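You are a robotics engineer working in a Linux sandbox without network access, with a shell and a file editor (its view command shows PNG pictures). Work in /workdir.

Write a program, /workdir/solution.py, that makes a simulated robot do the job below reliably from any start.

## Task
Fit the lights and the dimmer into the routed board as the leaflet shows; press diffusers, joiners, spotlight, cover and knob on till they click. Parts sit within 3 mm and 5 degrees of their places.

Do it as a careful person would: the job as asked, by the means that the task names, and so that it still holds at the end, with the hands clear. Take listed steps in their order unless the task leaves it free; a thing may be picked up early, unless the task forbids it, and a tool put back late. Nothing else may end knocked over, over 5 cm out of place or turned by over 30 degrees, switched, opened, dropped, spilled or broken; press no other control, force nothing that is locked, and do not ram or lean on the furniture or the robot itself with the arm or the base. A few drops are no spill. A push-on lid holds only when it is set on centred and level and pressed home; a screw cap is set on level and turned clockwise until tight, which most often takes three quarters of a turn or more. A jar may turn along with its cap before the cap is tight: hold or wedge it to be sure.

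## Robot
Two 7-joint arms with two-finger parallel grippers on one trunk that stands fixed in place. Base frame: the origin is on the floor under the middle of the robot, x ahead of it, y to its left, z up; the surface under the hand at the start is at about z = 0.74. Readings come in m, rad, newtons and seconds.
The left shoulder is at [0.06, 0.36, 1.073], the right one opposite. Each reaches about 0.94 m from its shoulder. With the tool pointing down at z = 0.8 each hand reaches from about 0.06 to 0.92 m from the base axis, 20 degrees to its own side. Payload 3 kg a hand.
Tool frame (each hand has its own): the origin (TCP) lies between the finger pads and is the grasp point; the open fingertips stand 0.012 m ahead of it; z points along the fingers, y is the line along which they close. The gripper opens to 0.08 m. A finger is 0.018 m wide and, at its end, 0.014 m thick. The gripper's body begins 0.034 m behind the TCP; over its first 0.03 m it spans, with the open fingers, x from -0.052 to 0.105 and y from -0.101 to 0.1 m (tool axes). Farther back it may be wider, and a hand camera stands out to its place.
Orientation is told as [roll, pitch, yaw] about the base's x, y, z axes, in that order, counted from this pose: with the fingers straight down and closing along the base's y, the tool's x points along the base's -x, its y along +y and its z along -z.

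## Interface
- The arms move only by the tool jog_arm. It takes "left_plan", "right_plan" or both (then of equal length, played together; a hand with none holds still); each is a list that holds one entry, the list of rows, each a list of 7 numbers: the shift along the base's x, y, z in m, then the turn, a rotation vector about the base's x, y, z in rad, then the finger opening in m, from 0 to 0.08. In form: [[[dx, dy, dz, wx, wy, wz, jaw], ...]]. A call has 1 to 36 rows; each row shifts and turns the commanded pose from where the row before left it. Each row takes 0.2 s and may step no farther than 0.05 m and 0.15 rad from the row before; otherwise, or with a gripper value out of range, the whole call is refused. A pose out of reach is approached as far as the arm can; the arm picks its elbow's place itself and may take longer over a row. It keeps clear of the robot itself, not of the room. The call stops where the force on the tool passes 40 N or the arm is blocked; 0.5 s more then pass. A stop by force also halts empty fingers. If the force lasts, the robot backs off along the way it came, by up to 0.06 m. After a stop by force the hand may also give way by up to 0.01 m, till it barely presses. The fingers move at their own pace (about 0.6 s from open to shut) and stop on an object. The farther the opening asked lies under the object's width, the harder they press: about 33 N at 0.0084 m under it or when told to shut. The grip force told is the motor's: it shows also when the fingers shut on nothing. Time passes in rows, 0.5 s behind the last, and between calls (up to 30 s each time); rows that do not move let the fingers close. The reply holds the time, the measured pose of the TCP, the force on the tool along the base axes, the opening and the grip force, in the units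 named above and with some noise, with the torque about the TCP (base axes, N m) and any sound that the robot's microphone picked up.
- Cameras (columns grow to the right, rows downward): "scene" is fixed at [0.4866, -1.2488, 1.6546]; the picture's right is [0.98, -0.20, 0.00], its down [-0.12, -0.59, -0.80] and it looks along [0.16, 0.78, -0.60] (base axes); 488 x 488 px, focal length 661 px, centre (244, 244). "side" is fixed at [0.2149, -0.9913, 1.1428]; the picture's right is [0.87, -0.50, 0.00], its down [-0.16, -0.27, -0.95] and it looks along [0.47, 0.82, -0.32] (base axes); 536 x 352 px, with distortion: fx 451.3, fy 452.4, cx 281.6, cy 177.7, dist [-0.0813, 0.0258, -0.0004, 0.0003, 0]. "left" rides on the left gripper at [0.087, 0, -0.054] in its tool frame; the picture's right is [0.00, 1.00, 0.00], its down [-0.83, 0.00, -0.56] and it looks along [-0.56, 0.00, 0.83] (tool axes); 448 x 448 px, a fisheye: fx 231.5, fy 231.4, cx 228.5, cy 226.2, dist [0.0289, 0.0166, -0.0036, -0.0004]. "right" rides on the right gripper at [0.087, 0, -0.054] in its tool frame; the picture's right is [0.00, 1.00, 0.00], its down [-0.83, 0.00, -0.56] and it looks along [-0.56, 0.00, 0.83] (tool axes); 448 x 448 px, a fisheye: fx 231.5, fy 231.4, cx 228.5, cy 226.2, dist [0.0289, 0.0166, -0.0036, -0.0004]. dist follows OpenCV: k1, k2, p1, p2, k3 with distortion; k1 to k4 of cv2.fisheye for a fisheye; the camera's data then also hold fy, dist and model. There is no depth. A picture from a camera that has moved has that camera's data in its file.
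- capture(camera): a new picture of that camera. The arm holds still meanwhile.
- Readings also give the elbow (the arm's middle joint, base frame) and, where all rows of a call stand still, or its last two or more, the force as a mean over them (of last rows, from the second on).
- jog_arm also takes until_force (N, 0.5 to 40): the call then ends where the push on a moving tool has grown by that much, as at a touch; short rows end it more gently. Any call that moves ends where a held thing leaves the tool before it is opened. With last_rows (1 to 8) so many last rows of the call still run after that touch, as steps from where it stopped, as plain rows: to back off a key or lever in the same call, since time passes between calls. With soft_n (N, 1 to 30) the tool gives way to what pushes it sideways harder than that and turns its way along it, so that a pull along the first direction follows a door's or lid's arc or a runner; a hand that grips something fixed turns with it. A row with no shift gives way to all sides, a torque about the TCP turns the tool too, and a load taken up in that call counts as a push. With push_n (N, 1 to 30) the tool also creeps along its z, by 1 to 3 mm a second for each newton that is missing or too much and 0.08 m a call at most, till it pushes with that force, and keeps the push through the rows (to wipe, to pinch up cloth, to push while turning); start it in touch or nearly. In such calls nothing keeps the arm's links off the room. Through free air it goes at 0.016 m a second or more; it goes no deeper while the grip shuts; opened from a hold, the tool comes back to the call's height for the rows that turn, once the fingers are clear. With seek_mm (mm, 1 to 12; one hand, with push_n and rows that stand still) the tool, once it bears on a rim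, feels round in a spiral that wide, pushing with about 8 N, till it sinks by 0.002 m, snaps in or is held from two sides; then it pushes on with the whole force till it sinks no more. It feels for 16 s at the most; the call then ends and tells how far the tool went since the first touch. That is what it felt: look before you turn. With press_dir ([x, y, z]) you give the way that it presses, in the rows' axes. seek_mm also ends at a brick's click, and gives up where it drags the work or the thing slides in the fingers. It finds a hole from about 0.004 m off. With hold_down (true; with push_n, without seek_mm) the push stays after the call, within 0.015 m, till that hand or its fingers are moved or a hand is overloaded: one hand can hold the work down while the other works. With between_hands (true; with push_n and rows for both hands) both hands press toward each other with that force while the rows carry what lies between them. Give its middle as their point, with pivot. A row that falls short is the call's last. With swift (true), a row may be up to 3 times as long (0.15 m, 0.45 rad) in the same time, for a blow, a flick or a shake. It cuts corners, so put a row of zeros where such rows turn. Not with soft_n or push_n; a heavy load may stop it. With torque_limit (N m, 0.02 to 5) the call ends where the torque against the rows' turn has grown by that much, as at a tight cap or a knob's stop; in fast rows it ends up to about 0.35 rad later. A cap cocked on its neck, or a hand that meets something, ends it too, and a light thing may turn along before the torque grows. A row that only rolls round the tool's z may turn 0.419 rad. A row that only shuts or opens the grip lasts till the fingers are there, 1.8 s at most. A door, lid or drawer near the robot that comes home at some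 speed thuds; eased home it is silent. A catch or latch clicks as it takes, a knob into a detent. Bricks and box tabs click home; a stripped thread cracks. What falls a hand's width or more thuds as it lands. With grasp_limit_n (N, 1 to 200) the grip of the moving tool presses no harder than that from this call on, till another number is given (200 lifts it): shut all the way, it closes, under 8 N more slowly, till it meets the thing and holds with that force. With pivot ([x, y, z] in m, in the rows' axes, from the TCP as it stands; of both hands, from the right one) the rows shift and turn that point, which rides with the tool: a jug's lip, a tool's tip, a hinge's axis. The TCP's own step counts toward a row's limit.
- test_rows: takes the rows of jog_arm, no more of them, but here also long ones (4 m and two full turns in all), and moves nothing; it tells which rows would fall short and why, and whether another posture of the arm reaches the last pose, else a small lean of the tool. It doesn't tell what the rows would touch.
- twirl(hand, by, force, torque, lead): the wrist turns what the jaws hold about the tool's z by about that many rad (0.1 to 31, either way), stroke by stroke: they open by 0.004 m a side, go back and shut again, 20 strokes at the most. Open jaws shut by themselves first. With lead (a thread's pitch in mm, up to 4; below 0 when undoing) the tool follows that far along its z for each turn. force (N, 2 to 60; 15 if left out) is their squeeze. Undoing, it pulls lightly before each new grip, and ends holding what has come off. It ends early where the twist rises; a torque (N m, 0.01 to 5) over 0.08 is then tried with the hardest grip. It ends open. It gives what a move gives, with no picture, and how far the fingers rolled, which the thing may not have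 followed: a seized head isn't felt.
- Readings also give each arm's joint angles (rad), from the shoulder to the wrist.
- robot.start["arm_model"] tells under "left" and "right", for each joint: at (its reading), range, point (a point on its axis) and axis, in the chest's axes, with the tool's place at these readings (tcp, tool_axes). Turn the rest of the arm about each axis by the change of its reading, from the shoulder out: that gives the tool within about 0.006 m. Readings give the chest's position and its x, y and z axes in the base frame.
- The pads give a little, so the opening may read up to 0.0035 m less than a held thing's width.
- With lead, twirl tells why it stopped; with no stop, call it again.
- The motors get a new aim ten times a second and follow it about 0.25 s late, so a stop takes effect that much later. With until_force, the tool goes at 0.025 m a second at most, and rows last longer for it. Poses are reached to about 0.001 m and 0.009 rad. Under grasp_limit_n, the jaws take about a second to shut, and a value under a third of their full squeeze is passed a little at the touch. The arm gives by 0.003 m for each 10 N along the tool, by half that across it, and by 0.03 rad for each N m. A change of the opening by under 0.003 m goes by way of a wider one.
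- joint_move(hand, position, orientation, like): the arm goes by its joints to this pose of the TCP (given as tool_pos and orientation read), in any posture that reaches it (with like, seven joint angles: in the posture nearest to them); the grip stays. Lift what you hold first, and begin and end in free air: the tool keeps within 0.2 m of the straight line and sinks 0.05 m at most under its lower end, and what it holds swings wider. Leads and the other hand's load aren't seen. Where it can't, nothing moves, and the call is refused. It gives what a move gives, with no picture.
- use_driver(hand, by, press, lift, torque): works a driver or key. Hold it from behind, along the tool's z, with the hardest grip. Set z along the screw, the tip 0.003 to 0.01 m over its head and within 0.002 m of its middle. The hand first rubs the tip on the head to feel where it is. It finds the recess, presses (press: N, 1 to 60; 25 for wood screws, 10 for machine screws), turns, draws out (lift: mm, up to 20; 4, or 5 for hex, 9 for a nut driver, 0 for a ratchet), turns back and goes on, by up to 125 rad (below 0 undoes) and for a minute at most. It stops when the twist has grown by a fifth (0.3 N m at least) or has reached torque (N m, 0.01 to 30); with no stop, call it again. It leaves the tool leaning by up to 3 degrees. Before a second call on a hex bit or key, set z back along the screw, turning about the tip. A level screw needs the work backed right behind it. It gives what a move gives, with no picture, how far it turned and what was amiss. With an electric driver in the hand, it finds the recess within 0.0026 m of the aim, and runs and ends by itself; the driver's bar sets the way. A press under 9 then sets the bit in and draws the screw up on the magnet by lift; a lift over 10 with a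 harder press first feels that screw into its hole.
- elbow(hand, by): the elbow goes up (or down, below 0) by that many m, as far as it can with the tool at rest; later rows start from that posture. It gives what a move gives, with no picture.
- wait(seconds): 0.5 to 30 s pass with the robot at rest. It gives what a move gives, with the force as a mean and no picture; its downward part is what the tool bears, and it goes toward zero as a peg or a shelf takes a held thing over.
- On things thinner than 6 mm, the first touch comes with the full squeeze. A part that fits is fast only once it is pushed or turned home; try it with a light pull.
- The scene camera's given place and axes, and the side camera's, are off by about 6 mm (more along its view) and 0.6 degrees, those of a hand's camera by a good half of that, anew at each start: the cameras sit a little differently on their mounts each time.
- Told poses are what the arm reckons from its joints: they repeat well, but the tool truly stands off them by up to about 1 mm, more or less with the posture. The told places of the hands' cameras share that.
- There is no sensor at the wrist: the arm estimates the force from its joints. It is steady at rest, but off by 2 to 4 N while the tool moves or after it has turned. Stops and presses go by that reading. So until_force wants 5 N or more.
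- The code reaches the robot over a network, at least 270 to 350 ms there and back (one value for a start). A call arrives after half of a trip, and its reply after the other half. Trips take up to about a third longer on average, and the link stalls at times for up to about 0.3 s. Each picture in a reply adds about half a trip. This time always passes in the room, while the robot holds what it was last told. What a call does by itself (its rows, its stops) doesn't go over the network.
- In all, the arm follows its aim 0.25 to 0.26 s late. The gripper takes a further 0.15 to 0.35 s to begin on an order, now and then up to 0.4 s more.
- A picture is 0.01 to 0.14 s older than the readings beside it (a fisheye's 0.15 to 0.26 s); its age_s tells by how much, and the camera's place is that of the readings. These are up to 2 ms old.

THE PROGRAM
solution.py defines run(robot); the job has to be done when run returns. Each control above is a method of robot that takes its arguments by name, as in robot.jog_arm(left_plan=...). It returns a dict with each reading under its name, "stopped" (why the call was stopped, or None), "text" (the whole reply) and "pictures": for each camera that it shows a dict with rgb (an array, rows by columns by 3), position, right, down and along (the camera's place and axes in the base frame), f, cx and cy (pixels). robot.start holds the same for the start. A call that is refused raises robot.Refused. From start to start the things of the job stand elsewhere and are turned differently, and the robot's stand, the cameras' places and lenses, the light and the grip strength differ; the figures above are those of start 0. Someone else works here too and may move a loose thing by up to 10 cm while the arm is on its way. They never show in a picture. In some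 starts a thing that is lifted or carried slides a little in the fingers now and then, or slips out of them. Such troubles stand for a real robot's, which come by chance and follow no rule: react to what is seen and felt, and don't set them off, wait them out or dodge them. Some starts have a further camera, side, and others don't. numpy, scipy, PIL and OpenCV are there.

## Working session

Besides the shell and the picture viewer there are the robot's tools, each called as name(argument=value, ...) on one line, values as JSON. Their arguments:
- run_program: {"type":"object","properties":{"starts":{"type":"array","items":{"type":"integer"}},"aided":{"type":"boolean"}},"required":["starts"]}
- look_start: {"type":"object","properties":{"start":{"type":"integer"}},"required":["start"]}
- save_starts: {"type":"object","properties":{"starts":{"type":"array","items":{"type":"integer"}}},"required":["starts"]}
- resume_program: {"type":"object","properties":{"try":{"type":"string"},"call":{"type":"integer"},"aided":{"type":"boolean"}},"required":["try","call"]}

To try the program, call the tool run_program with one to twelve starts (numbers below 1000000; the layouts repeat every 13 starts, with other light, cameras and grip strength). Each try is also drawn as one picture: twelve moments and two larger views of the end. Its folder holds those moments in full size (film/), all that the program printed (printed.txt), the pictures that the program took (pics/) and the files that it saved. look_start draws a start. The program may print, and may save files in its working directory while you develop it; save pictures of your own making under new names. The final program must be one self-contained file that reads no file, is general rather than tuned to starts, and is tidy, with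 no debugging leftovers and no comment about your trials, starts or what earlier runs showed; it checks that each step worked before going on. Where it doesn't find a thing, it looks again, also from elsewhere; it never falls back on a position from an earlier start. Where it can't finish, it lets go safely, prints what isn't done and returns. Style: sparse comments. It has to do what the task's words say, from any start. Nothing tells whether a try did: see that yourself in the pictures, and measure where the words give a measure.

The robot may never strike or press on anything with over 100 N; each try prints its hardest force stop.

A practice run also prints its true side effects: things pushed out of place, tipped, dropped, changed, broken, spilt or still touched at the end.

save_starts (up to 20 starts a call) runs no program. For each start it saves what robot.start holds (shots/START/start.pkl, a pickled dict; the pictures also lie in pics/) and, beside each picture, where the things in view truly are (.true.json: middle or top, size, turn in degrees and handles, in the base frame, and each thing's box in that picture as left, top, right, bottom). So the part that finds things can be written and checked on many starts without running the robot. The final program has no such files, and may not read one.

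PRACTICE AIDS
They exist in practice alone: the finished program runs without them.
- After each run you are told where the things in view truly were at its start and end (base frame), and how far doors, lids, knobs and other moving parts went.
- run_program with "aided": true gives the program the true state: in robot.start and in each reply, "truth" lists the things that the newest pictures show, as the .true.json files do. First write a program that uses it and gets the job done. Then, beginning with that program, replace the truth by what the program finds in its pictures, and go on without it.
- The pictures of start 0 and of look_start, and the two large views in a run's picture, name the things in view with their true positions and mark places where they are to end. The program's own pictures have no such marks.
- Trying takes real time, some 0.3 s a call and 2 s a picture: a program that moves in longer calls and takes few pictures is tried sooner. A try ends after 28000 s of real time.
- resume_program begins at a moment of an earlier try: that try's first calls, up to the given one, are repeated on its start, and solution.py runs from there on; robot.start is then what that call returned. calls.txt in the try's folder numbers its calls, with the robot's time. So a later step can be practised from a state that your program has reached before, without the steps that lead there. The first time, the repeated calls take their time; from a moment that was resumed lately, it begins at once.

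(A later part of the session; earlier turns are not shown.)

View /workdir/v/a.png

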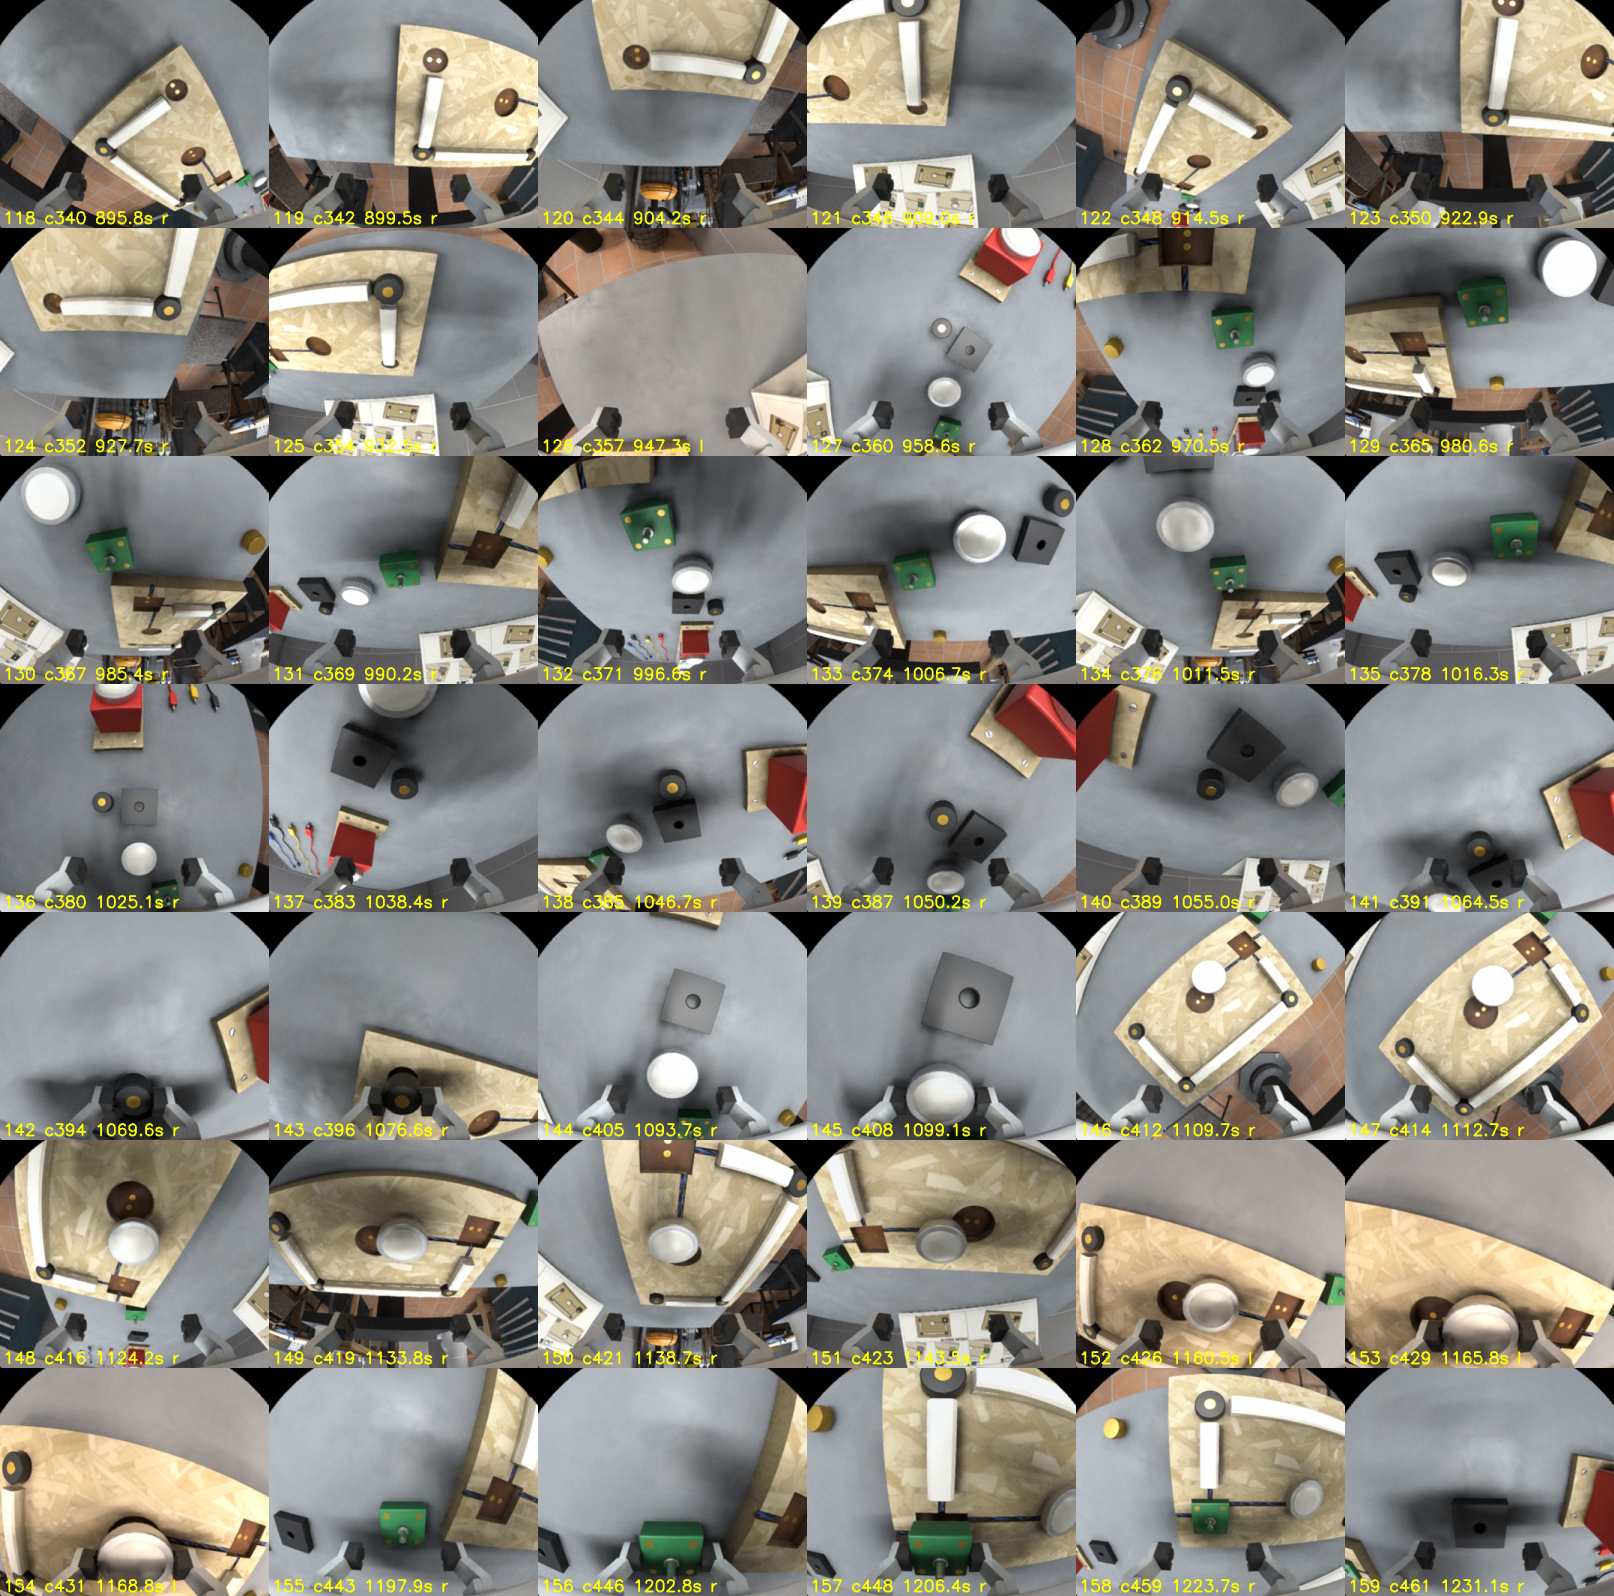

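```bash
cd /workdir; ls; wc -l src/*.py; cat src/c_find.py
```

```text
ba.pkl
ba.py
build.py
crops.py
dev.py
ed.py
exp.py
exps
fing.py
hand.py
he.py
lay.py
lib.py
lib0.py
montage.py
pics
runs
sheet.py
shots
show.py
solution.py
src
src_v1
start0
sv.py
sv2.py
sv3.py
t1.py
t10.py
t11.py
t12.py
t13.py
t14.py
t15.py
t16.py
t17.py
t18.py
t19.py
t2.py
t3.py
t4.py
t5.py
t6.py
t7.py
t8.py
t9.py
v
   241 src/a_geom.py
   206 src/b_vision.py
   362 src/c_find.py
   584 src/d_plan.py
   108 src/e_arm.py
   605 src/f_job.py
    74 src/z_dev.py
  2180 total


# ---------------------------------------------------------------- finding things on the table

class Grid:
    """A top-down raster: rows run along x, columns along y."""

    def __init__(self, low, high, cell):
        self.low, self.cell = np.array(low, float), cell
        self.size = tuple(np.ceil((np.array(high) - low) / cell).astype(int))

    def points(self):
        return np.stack(np.indices(self.size), -1) * self.cell + self.low

    def index(self, points):
        index = ((points[..., :2] - self.low) / self.cell).round().astype(int)
        return index[..., 0].clip(0, self.size[0] - 1), index[..., 1].clip(0, self.size[1] - 1)

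    def footprint(self, points, margin=0.0):
        mask = np.zeros(self.size, np.uint8)
        outline = cv2.convexHull(((points[:, 1::-1] - self.low[::-1]) / self.cell * 16).round().astype(np.int32))
        cv2.fillConvexPoly(mask, outline, 1, shift=4)
        if margin:
            cv2.polylines(mask, [outline], True, 1, max(1, round(2 * margin / self.cell)), shift=4)
        return mask > 0


def ramp(value, start, end):
    return np.clip((value - start) / (end - start), 0, 1)


def pocket_outline(size, at):
    return Prism(size, 23, 24).hull + [at[0] * MM, at[1] * MM, 0]


def from_above(view, points):
    """The picture resampled at the given points, and how well each of them is seen."""
    pixels = view.project(points)
    ray = view.camera[:3, 3] - points
    distance = norm(ray, axis=-1)
    quality = (ray[..., 2].clip(0) / distance) ** 3 / np.maximum(distance, 0.2) ** 2 * 0.04
    smooth = cv2.GaussianBlur(view.rgb, (0, 0), 0.7)
    return view.sample(smooth, pixels) + 4, quality * (view.sample(view.open, pixels) > 0)


def table_colour(colour, weight):
    """The commonest near-neutral colour."""
    samples = np.log(colour[weight > 0.05][::7])
    if len(samples) < 50:
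        return np.full(3, 140.0)
    hue = samples - samples.mean(1, keepdims=True)
    for width, centre in ((0.16, np.zeros(3)), (0.08, None), (0.05, None)):
        centre = np.median(hue[near], 0) if centre is None else centre
        near = norm(hue - centre, axis=1) < max(width, np.percentile(norm(hue - centre, axis=1), 5))
    return np.exp(np.median(samples[near], 0))


def colour_maps(views, grid, board=None):
    """How white, black, green, gold, red, wooden and bare each cell looks, merged over the views."""
    on_board = pockets = np.zeros(grid.size, bool)
    if board is not None:
        on_board = grid.footprint(apply(board, BOARD.hull))
        pockets = np.any([grid.footprint(apply(board, pocket_outline(*p)), 0.003) for p in POCKETS], 0)
    height = TABLE + np.where(on_board, 0.036, 0.017 if board is not None else BOARD.height)
    points, total, maps = np.dstack([grid.points(), height]), 1e-9, {}
    for view in views:
        colour, weight = from_above(view, points)
        if board is not None:
            beside, off_top = (from_above(view.without([apply(board, body)]), points)[1] > 0
                               for body in (BOARD.hull, pocket_outline((330, 210), (0, 0))))
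            weight = weight * np.where(on_board, ~off_top, beside)
        colour = np.log(colour / table_colour(colour, weight * ~on_board))
        ground = np.zeros_like(colour)
        for region in (on_board, ~on_board):
            known = region & ~pockets & (weight > 0)
            if known.sum() > 50:
                filled = np.where(known[..., None], colour, np.median(colour[known], 0))
                coded = (filled * 60 + 160).clip(0, 255).astype(np.uint8)
                ground[region] = (cv2.medianBlur(coded, int(0.055 / grid.cell) * 2 + 1)[region] - 160.0) / 60
        (r, g, b), lift, hue = colour.transpose(2, 0, 1), colour - ground, np.ptp(colour, axis=2)
        scores = {
            "white": np.where(on_board, ramp(hue, 0.26, 0.16) * ramp(lift[..., 2], -0.4, -0.2),
                              ramp(hue, 0.42, 0.25) * ramp(lift[..., 0], 0.08, 0.26)),
            "black": ramp(hue + 0.2 * pockets, 0.6, 0.35) * ramp(lift.mean(2), -0.22, -0.5),
            "green": ramp(g - np.maximum(r, b), 0.08, 0.22),
            "gold": ramp(g - b - 0.25 * on_board, 0.12, 0.35) * ramp(r - g, 0.5, 0.35) * ramp(r - g, -0.05, 0.05),
            "red": ramp(r - np.maximum(g, b), 0.55, 0.8),
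            "wood": ramp(g - b, 0.08, 0.18) * ramp(r - g, 0.24, 0.16) * ramp(r, -0.1, 0.1),
            "bare": ramp(hue, 0.16, 0.09) * ramp(abs(lift.mean(2) + 0.1), 0.42, 0.26),
        }
        total = total + weight
        for name, score in scores.items():
            maps[name] = maps.get(name, 0) + score * weight
    maps = {name: (score / (total + 0.004)).astype(np.float32) for name, score in maps.items()}
    return maps | {"seen": total, "open": np.ones(grid.size, np.float32)}


def stencil(shape, yaw, cell):
    """Matched filter: the footprint counts for, a band round it against."""
    half = int(np.hypot(shape.length, shape.width) / 2 / cell) + 7
    x, y = np.abs(((np.stack(np.indices((2 * half + 1,) * 2), -1) - half) * cell @ flat(0, 0, 0, yaw)[:2, :2])
                  .transpose(2, 0, 1))
    if shape.round:
        past = [np.hypot(x, y) - shape.width / 2]
        outside = past[0]
    else:
        past = [x - shape.length / 2, y - shape.width / 2]
        outside = np.maximum(*past)
    inside = ramp(outside, cell / 2, -cell / 2)
    bands = [(outside < 0.01) & (own > 0.003) & (other < 0 if own is not other else True)
             for own, other in zip(past, past[::-1])]
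    return (inside / inside.sum() - sum(band / band.sum() for band in bands) * 0.7).astype(np.float32)


def board_stencil(yaw, cell):
    grid = Grid((-0.22, -0.22), (0.22 + cell / 2,) * 2, cell)
    pose = flat(0, 0, 0, yaw)
    holes = np.any([grid.footprint(apply(pose, pocket_outline(*p))) for p in POCKETS], 0)
    wood = grid.footprint(apply(pose, BOARD.hull))
    band = grid.footprint(apply(pose, BOARD.hull), 0.015) & ~wood
    wood &= ~holes
    return (wood / wood.sum() - 0.6 * holes / holes.sum() - 0.4 * band / band.sum()).astype(np.float32)


def matches(score, grid, stencils, count, least, size=(0.04, 0.04)):
    """The best places and headings for a set of (yaw, stencil) in a score map, each with room of that size."""
    best, heading = np.full(grid.size, -1, np.float32), np.zeros(grid.size)
    for yaw, kernel in stencils:
        response = cv2.filter2D(score, -1, kernel, borderType=cv2.BORDER_CONSTANT)
        heading[response > best] = yaw
        best = np.maximum(best, response)
    found = []
    while len(found) < count and best.max() > least:
        row, column = np.unravel_index(best.argmax(), grid.size)
        found.append((best[row, column], *(grid.low + np.array([row, column]) * grid.cell), heading[row, column]))
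        taken = apply(flat(*found[-1][1:3], 0, found[-1][3]), corners((-0.5, 0.5), (-0.5, 0.5), (0,)) * [*size, 0])
        best[grid.footprint(taken)] = -1
    return found


def guess_board(views):
    grid = Grid((0.4, -0.6), (1.2, 0.6), 0.005)
    stencils = [(yaw, board_stencil(yaw, grid.cell)) for yaw in np.arange(0, 360, 4) * DEG]
    return [flat(x, y, TABLE, yaw) for _, x, y, yaw in matches(colour_maps(views, grid)["wood"], grid, stencils, 1, 0.25)]


def find_board(views):
    fits = [fit_shape(BOARD, guess, [view], (7, 7, 4, 0.5, 0.5, 2), search=(20, 10))
            for guess in guess_board(views) for view in views]
    fit = max(fits, key=lambda fit: fit.support * fit.seen, default=Fit(None))
    return levelled(fit.pose, TABLE) if fit.support > 0.5 else None


def find_leaflet(maps, grid, board):
    """The foot of the leaflet, which stands behind the board; its x axis points to the back."""
    paper = np.clip(maps["white"] + maps["wood"], 0, 1) * ~grid.footprint(apply(board, BOARD.hull), 0.004)
    offsets = (np.stack(np.indices((241, 241)), -1) - 120) * grid.cell
    stencils = []
    for yaw in np.arange(-40, 41, 2) * DEG:
        back, side = (offsets @ flat(0, 0, 0, yaw)[:2, :2]).transpose(2, 0, 1)
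        sheet, front = (abs(side) < 0.21) & (abs(back - 0.01) < 0.01), (abs(side) < 0.21) & (abs(back + 0.01) < 0.01)
        stencils.append((yaw, (sheet / sheet.sum() - front / front.sum()).astype(np.float32)))
    for _, x, y, yaw in matches(paper.astype(np.float32), grid, stencils, 8, 0.35):
        if x > board[0, 3] + 0.08:
            return flat(x - 0.008, y, TABLE, yaw)
    return None


@dataclass(eq=False)
class Part:
    """seat: place on the board. depth: how far it sinks into what guides it. tip: height of the fingertips on it.
    let_go: height over its seat at which it is released. base: the part that it goes on.
    pose: None while it is lost; last: where it was then."""
    name: str
    shape: Shape
    colours: tuple
    seat: np.ndarray
    depth: float
    tip: float
    let_go: float = 0.0
    base: object = None
    pose: object = None
    last: object = None
    seated: bool = False
    pushed: bool = False
    moves: int = 0
    searches: int = 0
    doubts: int = 0

    @property
    def clicks(self):
        return not self.let_go

    @property
    def hull(self):
        return apply(self.pose, self.shape.hull)

    @property
    def centre(self):
        return apply(self.pose, self.shape.middle)

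    def forget(self):
        self.last, self.pose, self.seated, self.searches = self.centre, None, False, 0


def make_parts():
    """All parts in the leaflet's order."""
    def seat(place, z):
        return flat(place[0] * MM, place[1] * MM, z * MM, place[2] * DEG)

    bars = [Part(f"{size} light bar", light_bar(length), ("white",), seat(CHANNELS[size], 14), 0.01, 0.0065, 0.005)
            for size, length in LENGTHS.items()]
    diffusers = [Part(f"{size} diffuser", diffuser(length), ("white",), seat(CHANNELS[size], 25), 0.005, 0.0065, base=bar)
                 for (size, length), bar in zip(LENGTHS.items(), bars)]
    joiners = [Part("joiner", JOINER, ("black", "gold"), seat(place, 14), 0.01, 0.0115) for place in JOINER_PLACES]
    spotlight = Part("spotlight", SPOTLIGHT, ("white",), seat(SPOT_PLACE, 14), 0.01, 0.0115)
    module = Part("dimmer module", MODULE, ("green",), seat(DIMMER_PLACE, 14), 0.01, 0.008, 0.0035)
    cover = Part("dimmer cover", COVER, ("black",), seat(DIMMER_PLACE, 24), 0.01, 0.003, base=module)
    knob = Part("dimmer knob", KNOB, ("gold",), seat(DIMMER_PLACE, 40), 0.012, 0.003, base=module)
    return bars + diffusers + joiners + [spotlight, module, cover, knob]


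def best_views(views, hull, count):
    def merit(view):
        ray = view.camera[:3, 3] - hull.mean(0)
        inside = view.sample(view.open, view.project(hull)[None]).mean()
        return inside ** 3 * unit(ray)[2] ** 2 / max(norm(ray), 0.15) ** 2

    ranked = sorted(((merit(v), k) for k, v in enumerate(views)), reverse=True)
    return [views[k] for score, k in ranked[:count] if score > 0.25 * ranked[0][0]]


def led_contrast(shape, pose, views):
    """How much yellower a strip is at the places of a light bar's LEDs than between them."""
    x = led_places(shape.length / MM)
    points = apply(pose, np.stack([np.c_[x + shift, 0 * x, 0 * x + 12] for shift in (0, -6.25, 6.25)]) * MM)
    best = 0.0
    for view in views:
        pixels = view.project(points)
        colour, seen = np.log(view.sample(view.rgb, pixels) + 10), view.sample(view.open, pixels).all(0)
        yellow = colour[..., 0] - colour[..., 2]
        if seen.sum() >= 2:
            best = max(best, np.median((yellow[0] - yellow[1:].max(0))[seen]))
    return best


def streaks(shape, pose, views):
    """How uneven the three faces of a light bar look that have no groove."""
    along, across = np.meshgrid(np.linspace(-0.35, 0.35, 15) * shape.length, np.linspace(-4.5, 4.5, 10) * MM)
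    worst = 0.0
    for normal, view in itertools.product(np.array([[0, 1, 0], [0, -1, 0], [0, 0, -1]]), views):
        middle = shape.middle + normal * [0, shape.width, shape.height] / 2
        pixels = view.project(apply(pose, middle + np.dstack([along, across * normal[2], across * normal[1]])))
        seen = view.sample(view.open, pixels).all(0)
        if seen.sum() > 4 and unit(apply(inv(pose), view.camera[:3, 3]) - middle) @ normal > 0.4:
            slopes = np.diff(np.log(view.sample(view.rgb, pixels).mean(2) + 10), axis=0)
            worst = max(worst, np.ptp(slopes[:, seen].mean(1)))
    return worst


def likeness(part, pose, views):
    """Tells upright light bars from diffusers, which have the same outline."""
    if not part.shape.slim or not upright(pose):
        return 1.0
    lit = ramp(led_contrast(part.shape, pose, views), 0.01, 0.05)
    return 1 - 0.7 * (lit if part.clicks else 1 - lit)


def right_hue(part, pose, views):
    """Whether the pictures have the part's own hue where it would be."""
    inner = apply(pose, 0.4 * part.shape.middle + 0.6 * part.shape.skin)
    samples = [np.log(colour / table_colour(view.rgb + 4, view.open))[weight > 0]
               for view in views for colour, weight in [from_above(view, inner[None])]]
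    r, g, b = np.median(np.vstack(samples), 0)
    hues = {"green": g - max(r, b) > 0.1, "gold": g - b > max(0.33, r - g + 0.2)}
    return hues.get(part.colours[0], np.ptp([r, g, b]) < 0.27)


def rest_height(board, point):
    """Height of what lies under a point: the board or the table."""
    inside = (abs(apply(inv(board), point)[:2]) < [BOARD.length / 2, BOARD.width / 2]).all()
    return TABLE + BOARD.height * inside


def upright(pose):
    return tilt_of(pose) < 1.5 * DEG


def standing(shape, doubt):
    """Prior spread for a part at rest, with its place known to about doubt mm."""
    return doubt, doubt, 0.4, 0.1, 0.1, 0.06 * doubt / shape.length


def blobs(part, maps, grid):
    """Places that have the part's colour and about its outline, as (match, x, y, yaw)."""
    shape = part.shape
    yaws = np.arange(0, shape.period, 0.007 / shape.length) if shape.period else [0.0]
    score = np.clip(sum(maps[name] for name in part.colours), 0, 1) * maps["open"]
    return matches(score, grid, [(yaw, stencil(shape, yaw, grid.cell)) for yaw in yaws], 8, 0.1,
                   (1.6 * shape.length, 1.6 * shape.width))


def sightings(part, views, maps, grid, board):
    """Places where the part seems to stand upright, as (quality, pose)."""
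    for match, x, y, yaw in blobs(part, maps, grid):
        pose = flat(x, y, rest_height(board, (x, y, 0)), yaw)
        near = best_views(views, apply(pose, part.shape.hull), 2)
        fit = fit_shape(part.shape, pose, near, standing(part.shape, 3)) if near else Fit(pose)
        if fit.seen > 0.4:
            yield fit.support * min(1, 0.4 + match) * likeness(part, fit.pose, near), fit.pose


def lying(shape, place, views, levels):
    """The best fit of a part that lies near a place in any way; levels: the heights of the ground there."""
    def merit(fit):
        doubt = ramp(streaks(shape, fit.pose, views), 0.05, 0.25) if shape.grooved else 0
        return fit.evidence - 0.6 * doubt * abs(fit.evidence)

    def best_fit(starts, spread):
        return max((fit_shape(shape, start, views, spread, place, (16, 8, 4)) for start in starts), key=merit)

    def turned(pose, vector):
        middle = frame(apply(pose, shape.middle), place[:3, :3])
        return middle @ frame(rotation=turn(vector)) @ inv(middle) @ pose

    sway, level_fits = np.minimum([12, 0.9 / shape.length, 0.5 / shape.length], 12), []
    shifts = [(0, 0)] + [(0.016, 0), (-0.016, 0), (0, 0.014), (0, -0.014)] * (shape.slim and len(views) > 1)
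    for rest in shape.rests():
        period = shape.period if abs(rest[2, 2]) > 0.99 else 2 * np.pi
        for yaws in np.array_split(np.arange(0, period - 0.01, np.pi if shape.slim else 30 * DEG) if period else [0], 2):
            starts = [levelled(place, level) @ flat(*shift, 0, yaw) @ rest
                      for level, shift, yaw in itertools.product(levels, shifts, yaws)]
            level_fits += [best_fit(starts, (4 + 4 * shape.slim, 4, 0.3, 0.1, 0.1, sway[2]))] if starts else []
    best = max(level_fits, key=merit)
    if len(levels) == 1:
        return best
    tips = np.r_[np.diag(sway)[:2], -np.diag(sway)[:2], [[0, 0, 0]]] * 1.7 * DEG
    leaning = best_fit([turned(fit.pose, tip) for fit in level_fits for tip in tips], np.r_[4, 3, 4, sway])
    return leaning if merit(leaning) > 1.2 * merit(best) + 5 else best


def disc(radius, grid):
    return cv2.getStructuringElement(cv2.MORPH_ELLIPSE, (2 * round(radius / grid.cell) + 1,) * 2)


def table_top(maps, grid, board):
    """The cells that belong to the table, with what lies on it."""
    known = (maps["bare"] > 0.5) | grid.footprint(apply(board, BOARD.hull), 0.01)
    known = cv2.morphologyEx(known.astype(np.uint8), cv2.MORPH_OPEN, disc(0.008, grid))
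    known = cv2.morphologyEx(known, cv2.MORPH_CLOSE, disc(0.06, grid))
    labels = cv2.connectedComponents(cv2.morphologyEx(known, cv2.MORPH_OPEN, disc(0.03, grid)))[1]
    return labels == labels[grid.index(board[:3, 3])]


def find_parts(parts, views, maps, grid, board):
    """Gives a pose to each of the parts that is seen; large ones first, so that they explain their cells."""
    for part in sorted(parts, key=lambda p: (-p.shape.length, p.clicks)):
        quality, pose = max(sightings(part, views, maps, grid, board), key=lambda s: s[0], default=(0, None))
        print(part.name, round(quality, 2), end="; ")  # DEV
        if quality > 0.36:
            part.pose = pose
            maps["open"][grid.footprint(part.hull, 0.004)] = 0
```

```bash
cd /workdir; cat src/a_geom.py src/b_vision.py
```

```text
"""Assembles the light panel: light bars, diffusers, joiners, spotlight, dimmer module, cover and knob."""
import contextlib
import copy
import itertools
from dataclasses import dataclass

import cv2
import numpy as np
from numpy.linalg import inv, norm
from scipy.ndimage import maximum_filter1d
from scipy.optimize import least_squares
from scipy.signal import argrelmin
from scipy.spatial.transform import Rotation

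MM = 0.001
DEG = np.pi / 180
TABLE = 0.740
UP = np.array([0.0, 0.0, 1.0])
RANDOM = np.random.default_rng(0)


# ---------------------------------------------------------------- frames

def frame(position=(0, 0, 0), rotation=np.eye(3)):
    pose = np.eye(4)
    pose[:3, :3], pose[:3, 3] = rotation, position
    return pose


def turn(vector):
    return Rotation.from_rotvec(vector).as_matrix()


def rotvec(rotation):
    return Rotation.from_matrix(rotation).as_rotvec()


def flat(x, y, z, yaw=0.0):
    c, s = np.cos(yaw), np.sin(yaw)
    return np.array([[c, -s, 0, x], [s, c, 0, y], [0, 0, 1, z], [0, 0, 0, 1]])


def shifted(pose, by):
    return frame(pose[:3, 3] + by, pose[:3, :3])


def backed(tool, by):
    return shifted(tool, -by * tool[:3, 2])


def levelled(pose, z):
    return flat(*pose[:2, 3], z, yaw_of(pose))


def apply(pose, points):
    return np.asarray(points, float) @ pose[:3, :3].T + pose[:3, 3]


def yaw_of(pose):
    return np.arctan2(pose[1, 0], pose[0, 0])


def tilt_of(pose):
    return np.arccos(np.clip(pose[2, 2], -1, 1))


def wrap(angle, period=2 * np.pi):
    return (angle + period / 2) % period - period / 2


def unit(vector):
    return vector / (norm(vector, axis=-1, keepdims=True) + 1e-12)


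def swing(start, end):
    """The shortest turn from one direction to another, as a rotation vector."""
    axis = np.cross(start, end)
    return unit(axis) * np.arctan2(norm(axis), np.dot(start, end))


def corners(*spans):
    return np.array(list(itertools.product(*spans)), float)


def grown(points, margin):
    """The points of a body, widened on the level."""
    angles = np.arange(8) * np.pi / 4
    return (points[:, None] + margin * np.c_[np.cos(angles), np.sin(angles), 0 * angles]).reshape(-1, 3)


def distance(first, second):
    """Gap between the footprints of two convex bodies; below 0 where they overlap."""
    angles = np.arange(180) * 2 * DEG
    directions = np.array([np.cos(angles), np.sin(angles)])
    return ((first[:, :2] @ directions).min(0) - (second[:, :2] @ directions).max(0)).max()


# ---------------------------------------------------------------- shapes (given in mm)

ANY, DARK, WARM, GOLD = (0, 0, 0), (-0.58, -0.58, -0.58), (0.8, 0.55, 0), (0.6, 0.2, -0.8)


def edge_rows(points, tangents, normals, tint, weight):
    """Edge samples: point, tangent, outward normal, colour of the inside against the outside, weight."""
    rows = np.empty((len(points), 13))
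    rows[:, :3], rows[:, 3:6], rows[:, 6:9] = np.multiply(points, MM), tangents, normals
    rows[:, 9:12], rows[:, 12] = tint, weight
    return rows


def loop(size, z, tint=ANY, at=(0, 0), weight=1.0):
    """A level circle (size is its diameter) or rectangle (size is a pair)."""
    if np.isscalar(size):
        angles = np.linspace(0, 2 * np.pi, int(np.clip(size, 8, 44)), endpoint=False)
        normals = np.c_[np.cos(angles), np.sin(angles), 0 * angles]
        points = normals * size / 2
    else:
        points, normals = [], []
        for axis, sign in itertools.product((0, 1), (-1, 1)):
            half = max(size[1 - axis] / 2 - 2, 0)
            for along in np.linspace(-half, half, int(np.clip(half * 0.8, 1, 12 + half / 5))):
                normals.append(np.eye(3)[axis] * sign)
                points.append(normals[-1] * size[axis] / 2 + np.eye(3)[1 - axis] * along)
    return edge_rows(np.add(points, [*at, z]), np.cross(UP, normals), normals, tint, weight)


@dataclass
class Prism:
    size: object
    bottom: float
    top: float

    def __post_init__(self):
        self.round = np.isscalar(self.size)
        if self.round:
            angles = np.arange(16) * np.pi / 8
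            sides, reach = np.c_[np.cos(angles), np.sin(angles), 0 * angles], [self.size * 0.48] * 16
            outline = sides[:, :2] * self.size * 0.505
        else:
            sides, reach = np.r_[np.eye(3)[:2], -np.eye(3)[:2]], np.tile(self.size, 2) / 2
            outline = corners((-0.5, 0.5), (-0.5, 0.5)) * self.size
        self.planes = np.r_[sides, [UP, -UP]], (np.r_[reach, self.top, -self.bottom] - 0.5) * MM
        self.hull = np.array([[*p, z] for p in outline for z in (self.bottom, self.top)]) * MM

    def uprights(self, eye):
        """The vertical edges, or a cylinder's outline as seen from the eye."""
        if self.round:
            half = np.arccos(min(1, self.size / 2 * MM / (norm(eye[:2]) + 1e-9)))
            angles = np.arctan2(eye[1], eye[0]) + np.array([-half, half])
            feet = np.c_[np.cos(angles), np.sin(angles)] * self.size / 2
        else:
            feet = corners((-0.5, 0.5), (-0.5, 0.5)) * self.size
        points = np.reshape([[*p, z] for p in feet for z in np.arange(self.bottom + 1.8, self.top - 1, 3)], (-1, 3))
        return edge_rows(points, UP, unit(points * [1, 1, 0]), ANY, 0.7)

    def hides(self, points, eye):
        normals, offsets = self.planes
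        room, slope = offsets - points @ normals.T, (eye - points) @ normals.T
        crossing = room / np.where(abs(slope) < 1e-9, 1e-9, slope)
        enter = np.where(slope < 0, crossing, 0).max(1)
        return enter.clip(0) < np.where(slope >= 0, crossing, 1).min(1)


class Shape:
    """Origin in the middle of the underside; the first solid is the one that is gripped."""

    def __init__(self, solids, loops, sunk=(), blunt=()):
        """sunk: edges deep in a groove. blunt: edges that show well only as part of the outline."""
        self.loops, self.sunk, self.blunt = (np.vstack([np.zeros((0, 13)), *rows]) for rows in (loops, sunk, blunt))
        self.grooved = bool(sunk)
        self.solids, self.body = solids, solids[0]
        self.round = self.body.round
        self.length, self.width = np.broadcast_to(self.body.size, 2) * MM
        self.height = self.body.top * MM
        self.middle = UP * self.height / 2
        self.hull = np.vstack([s.hull for s in solids])
        self.skin = np.vstack([loop(s.size, z)[:, :3] for s in solids for z in (s.bottom, s.top)])
        self.period = 0 if self.round else np.pi / 2 if self.length == self.width else np.pi
        self.slim = self.period == np.pi
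        self.tipping = np.arctan2(self.hull[self.hull[:, 2] == 0, 1].max(), self.height / 2)

    def resting(self, rotation):
        """The pose with that turn in which the part touches level ground, its middle over the origin."""
        return frame(-np.r_[(rotation @ self.middle)[:2], (self.hull @ rotation[2]).min()], rotation)

    def rests(self):
        """The poses in which the part can lie on level ground."""
        poses = [self.resting(turn([roll * DEG, 0, 0])) for roll in range(-1, 182)]
        heights = np.array([apply(pose, self.middle)[2] for pose in poses])
        return [poses[k] for k in argrelmin(heights)[0]]

    def hides(self, points, eye):
        return np.any([solid.hides(points, eye) for solid in self.solids], axis=0)

    def edges(self, eye, up):
        """The edge samples in sight. A light bar mirrors the table, so that its lower edges hardly show."""
        ray, blunt = unit(eye - self.loops[:, :3]), self.blunt.copy()
        grazing = ((self.loops[:, 2] - self.middle[2]) * ray[:, 2] < 0) & ((ray * self.loops[:, 6:9]).sum(1) < 0.25)
        blunt[self.hides(blunt[:, :3], 2 * blunt[:, :3] - eye), 12] *= 0.3
        rows = np.vstack([self.loops[~grazing], blunt] + [solid.uprights(eye) for solid in self.solids])
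        rows = rows[(norm(np.cross(unit(eye - rows[:, :3]), rows[:, 3:6]), axis=1) > 0.3) & ~self.hides(rows[:, :3], eye)]
        rows[self.grooved & ((rows[:, 1:3] - self.middle[1:]) @ up[1:] < -0.007), 12] *= 0.3
        ray = eye - self.sunk[:, :3]
        return np.r_[rows, self.sunk[ray[:, 2] > np.maximum(abs(ray[:, 1]), abs(ray[:, 0]) * 0.55)]]


def led_places(length):
    count = int((length - 8) / 12.5)
    return (np.arange(count) - (count - 1) / 2) * 12.5


def light_bar(length):
    leds = [loop((4, 3.2), 12, GOLD, (x, 0)) for x in led_places(length)]
    return Shape([Prism((length, 18), 0, 16)],
                 [loop((length, 18), 16), loop((length - 5.4, 12.6), 16, DARK, weight=0.4), loop((length, 18), 0)], leds)


def diffuser(length):
    tongue, shoulders, top = (length - 7, 10.5), loop((length, 18), 13.7), loop((length, 13), 16.2)
    return Shape([Prism((length, 18), 5, 13.7), Prism((length, 13), 12.5, 16.2), Prism((length - 7, 9), 0, 5.5)],
                 [top[top[:, 6] != 0], loop((length, 18), 5), loop(tongue, 0, weight=0.6), loop(tongue, 5, weight=0.6)],
                 blunt=[rows[rows[:, 7] != 0] for rows in (shoulders, top)])


JOINER = Shape([Prism(30, 0, 22)], [loop(30, 21), loop(30, 1), loop(11.5, 22.2, GOLD, weight=2)])
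SPOTLIGHT = Shape([Prism(54, 10, 22), Prism(48, 0, 10.5)],
                  [loop(52.5, 21.8), loop(53.6, 10, weight=0.4), loop(47.5, 0.3, weight=0.3)])
MODULE = Shape([Prism((44, 44), 0, 20), Prism(6, 20, 38)],
               [loop((43.4, 43.4), 19.7), loop((43.8, 43.8), 0.8), loop(6, 38, weight=0.5)]
               + [loop(5.6, 20.3, GOLD, at) for at in corners((-15, 15), (-15, 15))])
COVER = Shape([Prism((53, 53), 0, 15)],
              [loop((53, 53), 15), loop((53, 53), 0.3), loop(13.4, 15), loop((45.6, 45.6), 0, DARK)])
KNOB = Shape([Prism(28, 0, 18)], [loop(26.2, 18), loop(28, 0.8), loop(8.4, 0, DARK, weight=3)])
LENGTHS = {"long": 210, "medium": 102, "short": 66}
CHANNELS = {"long": (0, 70, 0), "medium": (125, 0, 90), "short": (-125, 18, 90)}
JOINER_PLACES = [(-125, 70, 0), (125, 70, 0), (125, -70, 0)]
SPOT_PLACE, DIMMER_PLACE = (0, -30, 0), (-125, -56, 0)
POCKETS = [((211.6, 19.6), CHANNELS["long"]), ((19.6, 103.6), CHANNELS["medium"]), ((19.6, 67.6), CHANNELS["short"]),
           (49.6, SPOT_PLACE), ((45.6, 45.6), DIMMER_PLACE)] + [(31.6, at) for at in JOINER_PLACES]
BOARD = Shape([Prism((340, 220), 0, 24)],
              [loop((340, 220), 24, WARM)] + [loop(size, 24, DARK, at[:2]) for size, at in POCKETS])


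# ---------------------------------------------------------------- pictures

def finger_boxes(gap):
    """Corner points of the pads and finger links in the tool frame."""
    half = gap / 2 / MM
    pad = corners((-9, 9), (half, half + 13.5), (-7, 12))
    link = np.r_[corners((-9, 9), (half + 5, half + 13.5), (-7,)), corners((-11, 11), (half + 6, half + 26), (-34, -22))]
    return [box * [MM, side * MM, MM] for side in (-1, 1) for box in (pad, link)]


def camera_frame(picture):
    axes = np.array([picture["right"], picture["down"], picture["along"]], float).T
    return frame(picture["position"], turn(rotvec(axes)))


class Mount:
    """Where a hand camera sits on its tool: as told, and as calibrated."""

    def __init__(self, told):
        self.told, self.true, self.slack = told, told, 14


class View:
    def __init__(self, picture, mount, tool, gap):
        self.rgb = np.asarray(picture["rgb"], np.float32)[:, :, :3]
        self.light = (self.rgb / 255) ** 2.2
        self.focal = np.array([picture["f"], picture.get("fy", picture["f"])])
        self.centre = np.array([picture["cx"], picture["cy"]]) - 0.5
        self.dist = np.asarray(picture["dist"], float)
        self.mount, self.tool, self.gap = mount, tool, gap
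        self.masks = {}

    @property
    def camera(self):
        return self.tool @ self.mount.true

    def project(self, points):
        camera = self.camera
        q = (points - camera[:3, 3]) @ camera[:3, :3]
        radius = np.hypot(q[..., 0], q[..., 1]) + 1e-12
        angle = np.arctan2(radius, q[..., 2])
        square, k = np.minimum(angle, 1.4) ** 2, self.dist
        bent = angle * (1 + square * (k[0] + square * (k[1] + square * (k[2] + square * k[3]))))
        return q[..., :2] * (bent / radius)[..., None] * self.focal + self.centre

    def sample(self, image, pixels):
        pixels = pixels.astype(np.float32)
        return cv2.remap(image, pixels[..., 0], pixels[..., 1], cv2.INTER_LINEAR)

    def blot(self, mask, points, margin):
        """Blanks the picture of a convex body. Straight edges bend in a fisheye, so long bodies go by slices."""
        first, second = np.triu_indices(len(points), 1) if len(points) <= 24 else ([0], [0])
        share = np.linspace(0, 1, 13)[:, None, None]
        dense = np.r_[points, (points[first] * share + points[second] * (1 - share)).reshape(-1, 3)]
        along = dense[:, np.ptp(dense, axis=0).argmax()]
        cuts = np.linspace(along.min(), along.max(), 2 + int(np.ptp(along) / 0.06))
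        pixels = self.project(dense).clip(-2000, 2000).round().astype(np.int32)
        for low, high in zip(cuts, cuts[1:]):
            outline = cv2.convexHull(pixels[(along > low - 0.012) & (along < high + 0.012)])
            cv2.fillConvexPoly(mask, outline, 0)
            cv2.polylines(mask, [outline], True, 0, 2 * margin + 1)

    @property
    def open(self):
        """Mask of the pixels that the hand itself doesn't cover."""
        slack = self.mount.slack
        if slack not in self.masks:
            mask = self.masks[slack] = np.zeros(self.rgb.shape[:2], np.uint8)
            cv2.circle(mask, tuple(self.centre.astype(int).tolist()), int(self.focal[0] * 1.13), 1, -1)
            mask[:3], mask[:, :3], mask[:, -3:] = 0, 0, 0
            lip = self.project(apply(self.tool, corners((0.017,), np.linspace(-0.11, 0.11, 15), (-0.032,))))
            below = np.r_[lip, [[2000, lip[-1, 1]], [2000, 2000], [-2000, 2000], [-2000, lip[0, 1]]]]
            cv2.fillPoly(mask, [(below - [0, slack]).astype(np.int32)], 0)
            for box in finger_boxes(self.gap):
                self.blot(mask, apply(self.tool, box), slack)
        return self.masks[slack]

    def without(self, bodies):
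        """The same view with these bodies blanked."""
        view = copy.copy(self)
        view.masks = {self.mount.slack: self.open.copy()}
        for points in bodies:
            self.blot(view.open, points, 3)
        return view


# ---------------------------------------------------------------- fitting a shape to its edges

STEP = 0.5


@dataclass
class Fit:
    """support: share of the edges in sight that the pictures bear out; ends: the same for a slim part's worse end."""
    pose: np.ndarray
    support: float = 0.0
    seen: float = 0.0
    evidence: float = 0.0
    ends: float = 1.0


def edge_profiles(view, shape, pose, axes, reach):
    """For each edge sample in sight: the contrast along its normal, its Jacobian and the sample itself."""
    rows = shape.edges(apply(inv(pose), view.camera[:3, 3]), pose[2, :3])
    points = apply(pose, rows[:, :3])
    pixels = view.project(points)
    keep = view.sample(view.open, pixels[None])[0] > 0
    total = rows[:, 12].sum()
    rows, points, pixels = rows[keep], points[keep], pixels[keep]
    offsets = np.arange(-reach - 1, reach + 1.01, STEP)
    if not len(rows):
        return np.zeros((0, len(offsets) - 4)), np.zeros((0, 6)), rows, total
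    slopes = np.stack([view.project(points + 1e-5 * axis) - pixels for axis in axes[:3, :3].T], 1) / 1e-5
    to_axes = pose[:3, :3].T @ axes[:3, :3]
    tangent = unit(np.einsum("ni,nij->nj", rows[:, 3:6] @ to_axes, slopes))
    normal = tangent[:, ::-1] * [-1, 1]
    normal *= np.where(np.einsum("ni,nij,nj->n", rows[:, 6:9] @ to_axes, slopes, normal) < 0, -1, 1)[:, None]
    line = pixels[:, None] + offsets[:, None] * normal[:, None]
    colour = sum(view.sample(view.light, line + side * tangent[:, None]) for side in (-1, 0, 1)) / 3
    colour *= 116 / (colour.mean((1, 2), keepdims=True) + 0.004) ** 0.55
    fall = (colour[:, :-4] + colour[:, 1:-3] - colour[:, 3:-1] - colour[:, 4:]) / 3
    tint = rows[:, None, 9:12]
    contrast = np.where(tint.any(2), (fall * tint).sum(2).clip(0), norm(fall, axis=2))
    contrast *= view.sample(view.open, line[:, 2:-2]) > 0
    push = np.einsum("nij,nj->ni", slopes, normal)
    return contrast, np.c_[push, np.cross(apply(inv(axes), points), push)], rows, total


def best_offset(contrast, jacobian, weight, state, spread):
    """Random search for the small motion that puts most samples on strong edges."""
    strength = cv2.GaussianBlur(np.pad(contrast / (contrast + 18), ((0, 0), (1, 1))), (5, 1), 1.2)
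    middle, rows = strength.shape[1] // 2, np.arange(len(weight))
    trials = np.r_[np.zeros((1, 6)), RANDOM.normal(size=(1200, 6)) * spread]
    for shrink in (0.35, 0.12, 0.05, 0):
        columns = (trials @ jacobian.T / STEP + middle).round().astype(int).clip(0, 2 * middle)
        score = strength[rows, columns] @ weight / weight.sum() - 0.002 * (((state + trials) / spread) ** 2).sum(1)
        best = trials[np.argsort(-score)[:16]]
        along_axes = best[0] + np.vstack([np.diag(spread) * size for size in np.linspace(-2, 2, 30)])
        trials = np.r_[best, along_axes, np.repeat(best, 25, 0) + RANDOM.normal(size=(400, 6)) * spread * shrink]
    return best[0]


def nearest_peaks(contrast, within):
    offsets = (np.arange(contrast.shape[1]) - contrast.shape[1] // 2) * STEP
    peaks = np.zeros_like(contrast)
    inner = contrast[:, 1:-1]
    peaks[:, 1:-1] = inner * ((inner >= contrast[:, :-2]) & (inner > contrast[:, 2:]))
    column = (peaks * np.exp(-0.5 * (offsets / within) ** 2)).argmax(1).clip(1, len(offsets) - 2)
    rows = np.arange(len(column))
    before, top, after = (contrast[rows, column + k] for k in (-1, 0, 1))
    fine = ((before - after) / np.minimum(before - 2 * top + after, -1e-6) / 2).clip(-1, 1)
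    return offsets[column] + fine * STEP, peaks[rows, column]


def fit_shape(shape, pose, views, spread, axes=None, search=(12, 6)):
    """Moves the pose until the shape's edges lie on the pictures'. spread: prior per axis, in mm and degrees."""
    spread = np.multiply(spread, [MM] * 3 + [DEG] * 3)
    axes = frame(apply(pose, shape.middle), (pose if axes is None else axes)[:3, :3])
    local, state = inv(axes) @ pose, np.zeros(6)
    for stage, reach in enumerate([*search, 3, 3, 3]):
        moved = axes @ frame(state[:3], turn(state[3:]))
        parts = [edge_profiles(view, shape, moved @ local, moved, reach) for view in views]
        contrast, jacobian, rows = (np.concatenate([p[k] for p in parts]) for k in range(3))
        weight = rows[:, 12]
        if len(weight) < 10:
            return Fit(pose)
        if stage < len(search):
            state = state + best_offset(contrast, jacobian, weight, state, spread)
            continue
        offset, peak = nearest_peaks(contrast, 1.5)
        trust, change = weight * peak ** 2 / (peak ** 2 + 6 ** 2), np.zeros(6)
        for width in (1.2, 0.8, 0.5, 0.5):
            robust = trust / (1 + ((offset - jacobian @ change) / width) ** 2)
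            information = (jacobian.T * robust) @ jacobian + np.diag(spread ** -2.0)
            change = np.linalg.solve(information, jacobian.T @ (robust * offset) - state / spread ** 2)
        state = state + change
    agree = trust * np.exp(-0.5 * ((offset - jacobian @ change) / 0.8) ** 2)
    ends = [side * rows[:, 0] > shape.length / 2 - MM for side in (-1, 1) if shape.slim]
    return Fit(axes @ frame(state[:3], turn(state[3:])) @ local, agree.sum() / weight.sum(),
               max(p[2][:, 12].sum() / p[3] for p in parts), (agree - 0.35 * weight).sum(),
               min((agree[end].sum() / weight[end].sum() for end in ends if weight[end].sum() > 3), default=1.0))


def calibrate(mount, views, board):
    """Finds the camera's true place on the tool, and the board, from views of the board."""
    marks = corners((-0.12, 0.12), (-0.07, 0.07), (BOARD.height,))
    for spread, search in (((7, 7, 5, 0.6, 0.6, 1.5), (20, 8)), ((1.5, 1.5, 1.5, 0.5, 0.5, 0.5), (4,))):
        fits = [(v, fit_shape(BOARD, board, [v], spread, search=search)) for v in views]
        sights = [(v.tool, apply(inv(v.camera) @ f.pose, marks)) for v, f in fits if f.support > 0.5 and f.seen > 0.3]
        if len(sights) < 3:
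            return None

        def unpack(x):
            return (mount.told @ frame(x[:3] * MM, turn(x[3:6] * DEG)),
                    flat(board[0, 3] + x[6] * MM, board[1, 3] + x[7] * MM, TABLE + x[8] * MM, yaw_of(board) + x[9] * DEG))

        def residuals(x):
            camera, pose = unpack(x)
            misses = [(apply(tool @ camera, seen) - apply(pose, marks)).ravel() / (0.6 * MM) for tool, seen in sights]
            return np.concatenate(misses + [x[:3] / 5, x[3:6] / 0.5, [x[8] / 0.3]])

        mount.true, board = unpack(least_squares(residuals, np.zeros(10), loss="soft_l1").x)
        mount.slack = 3
    return board
```

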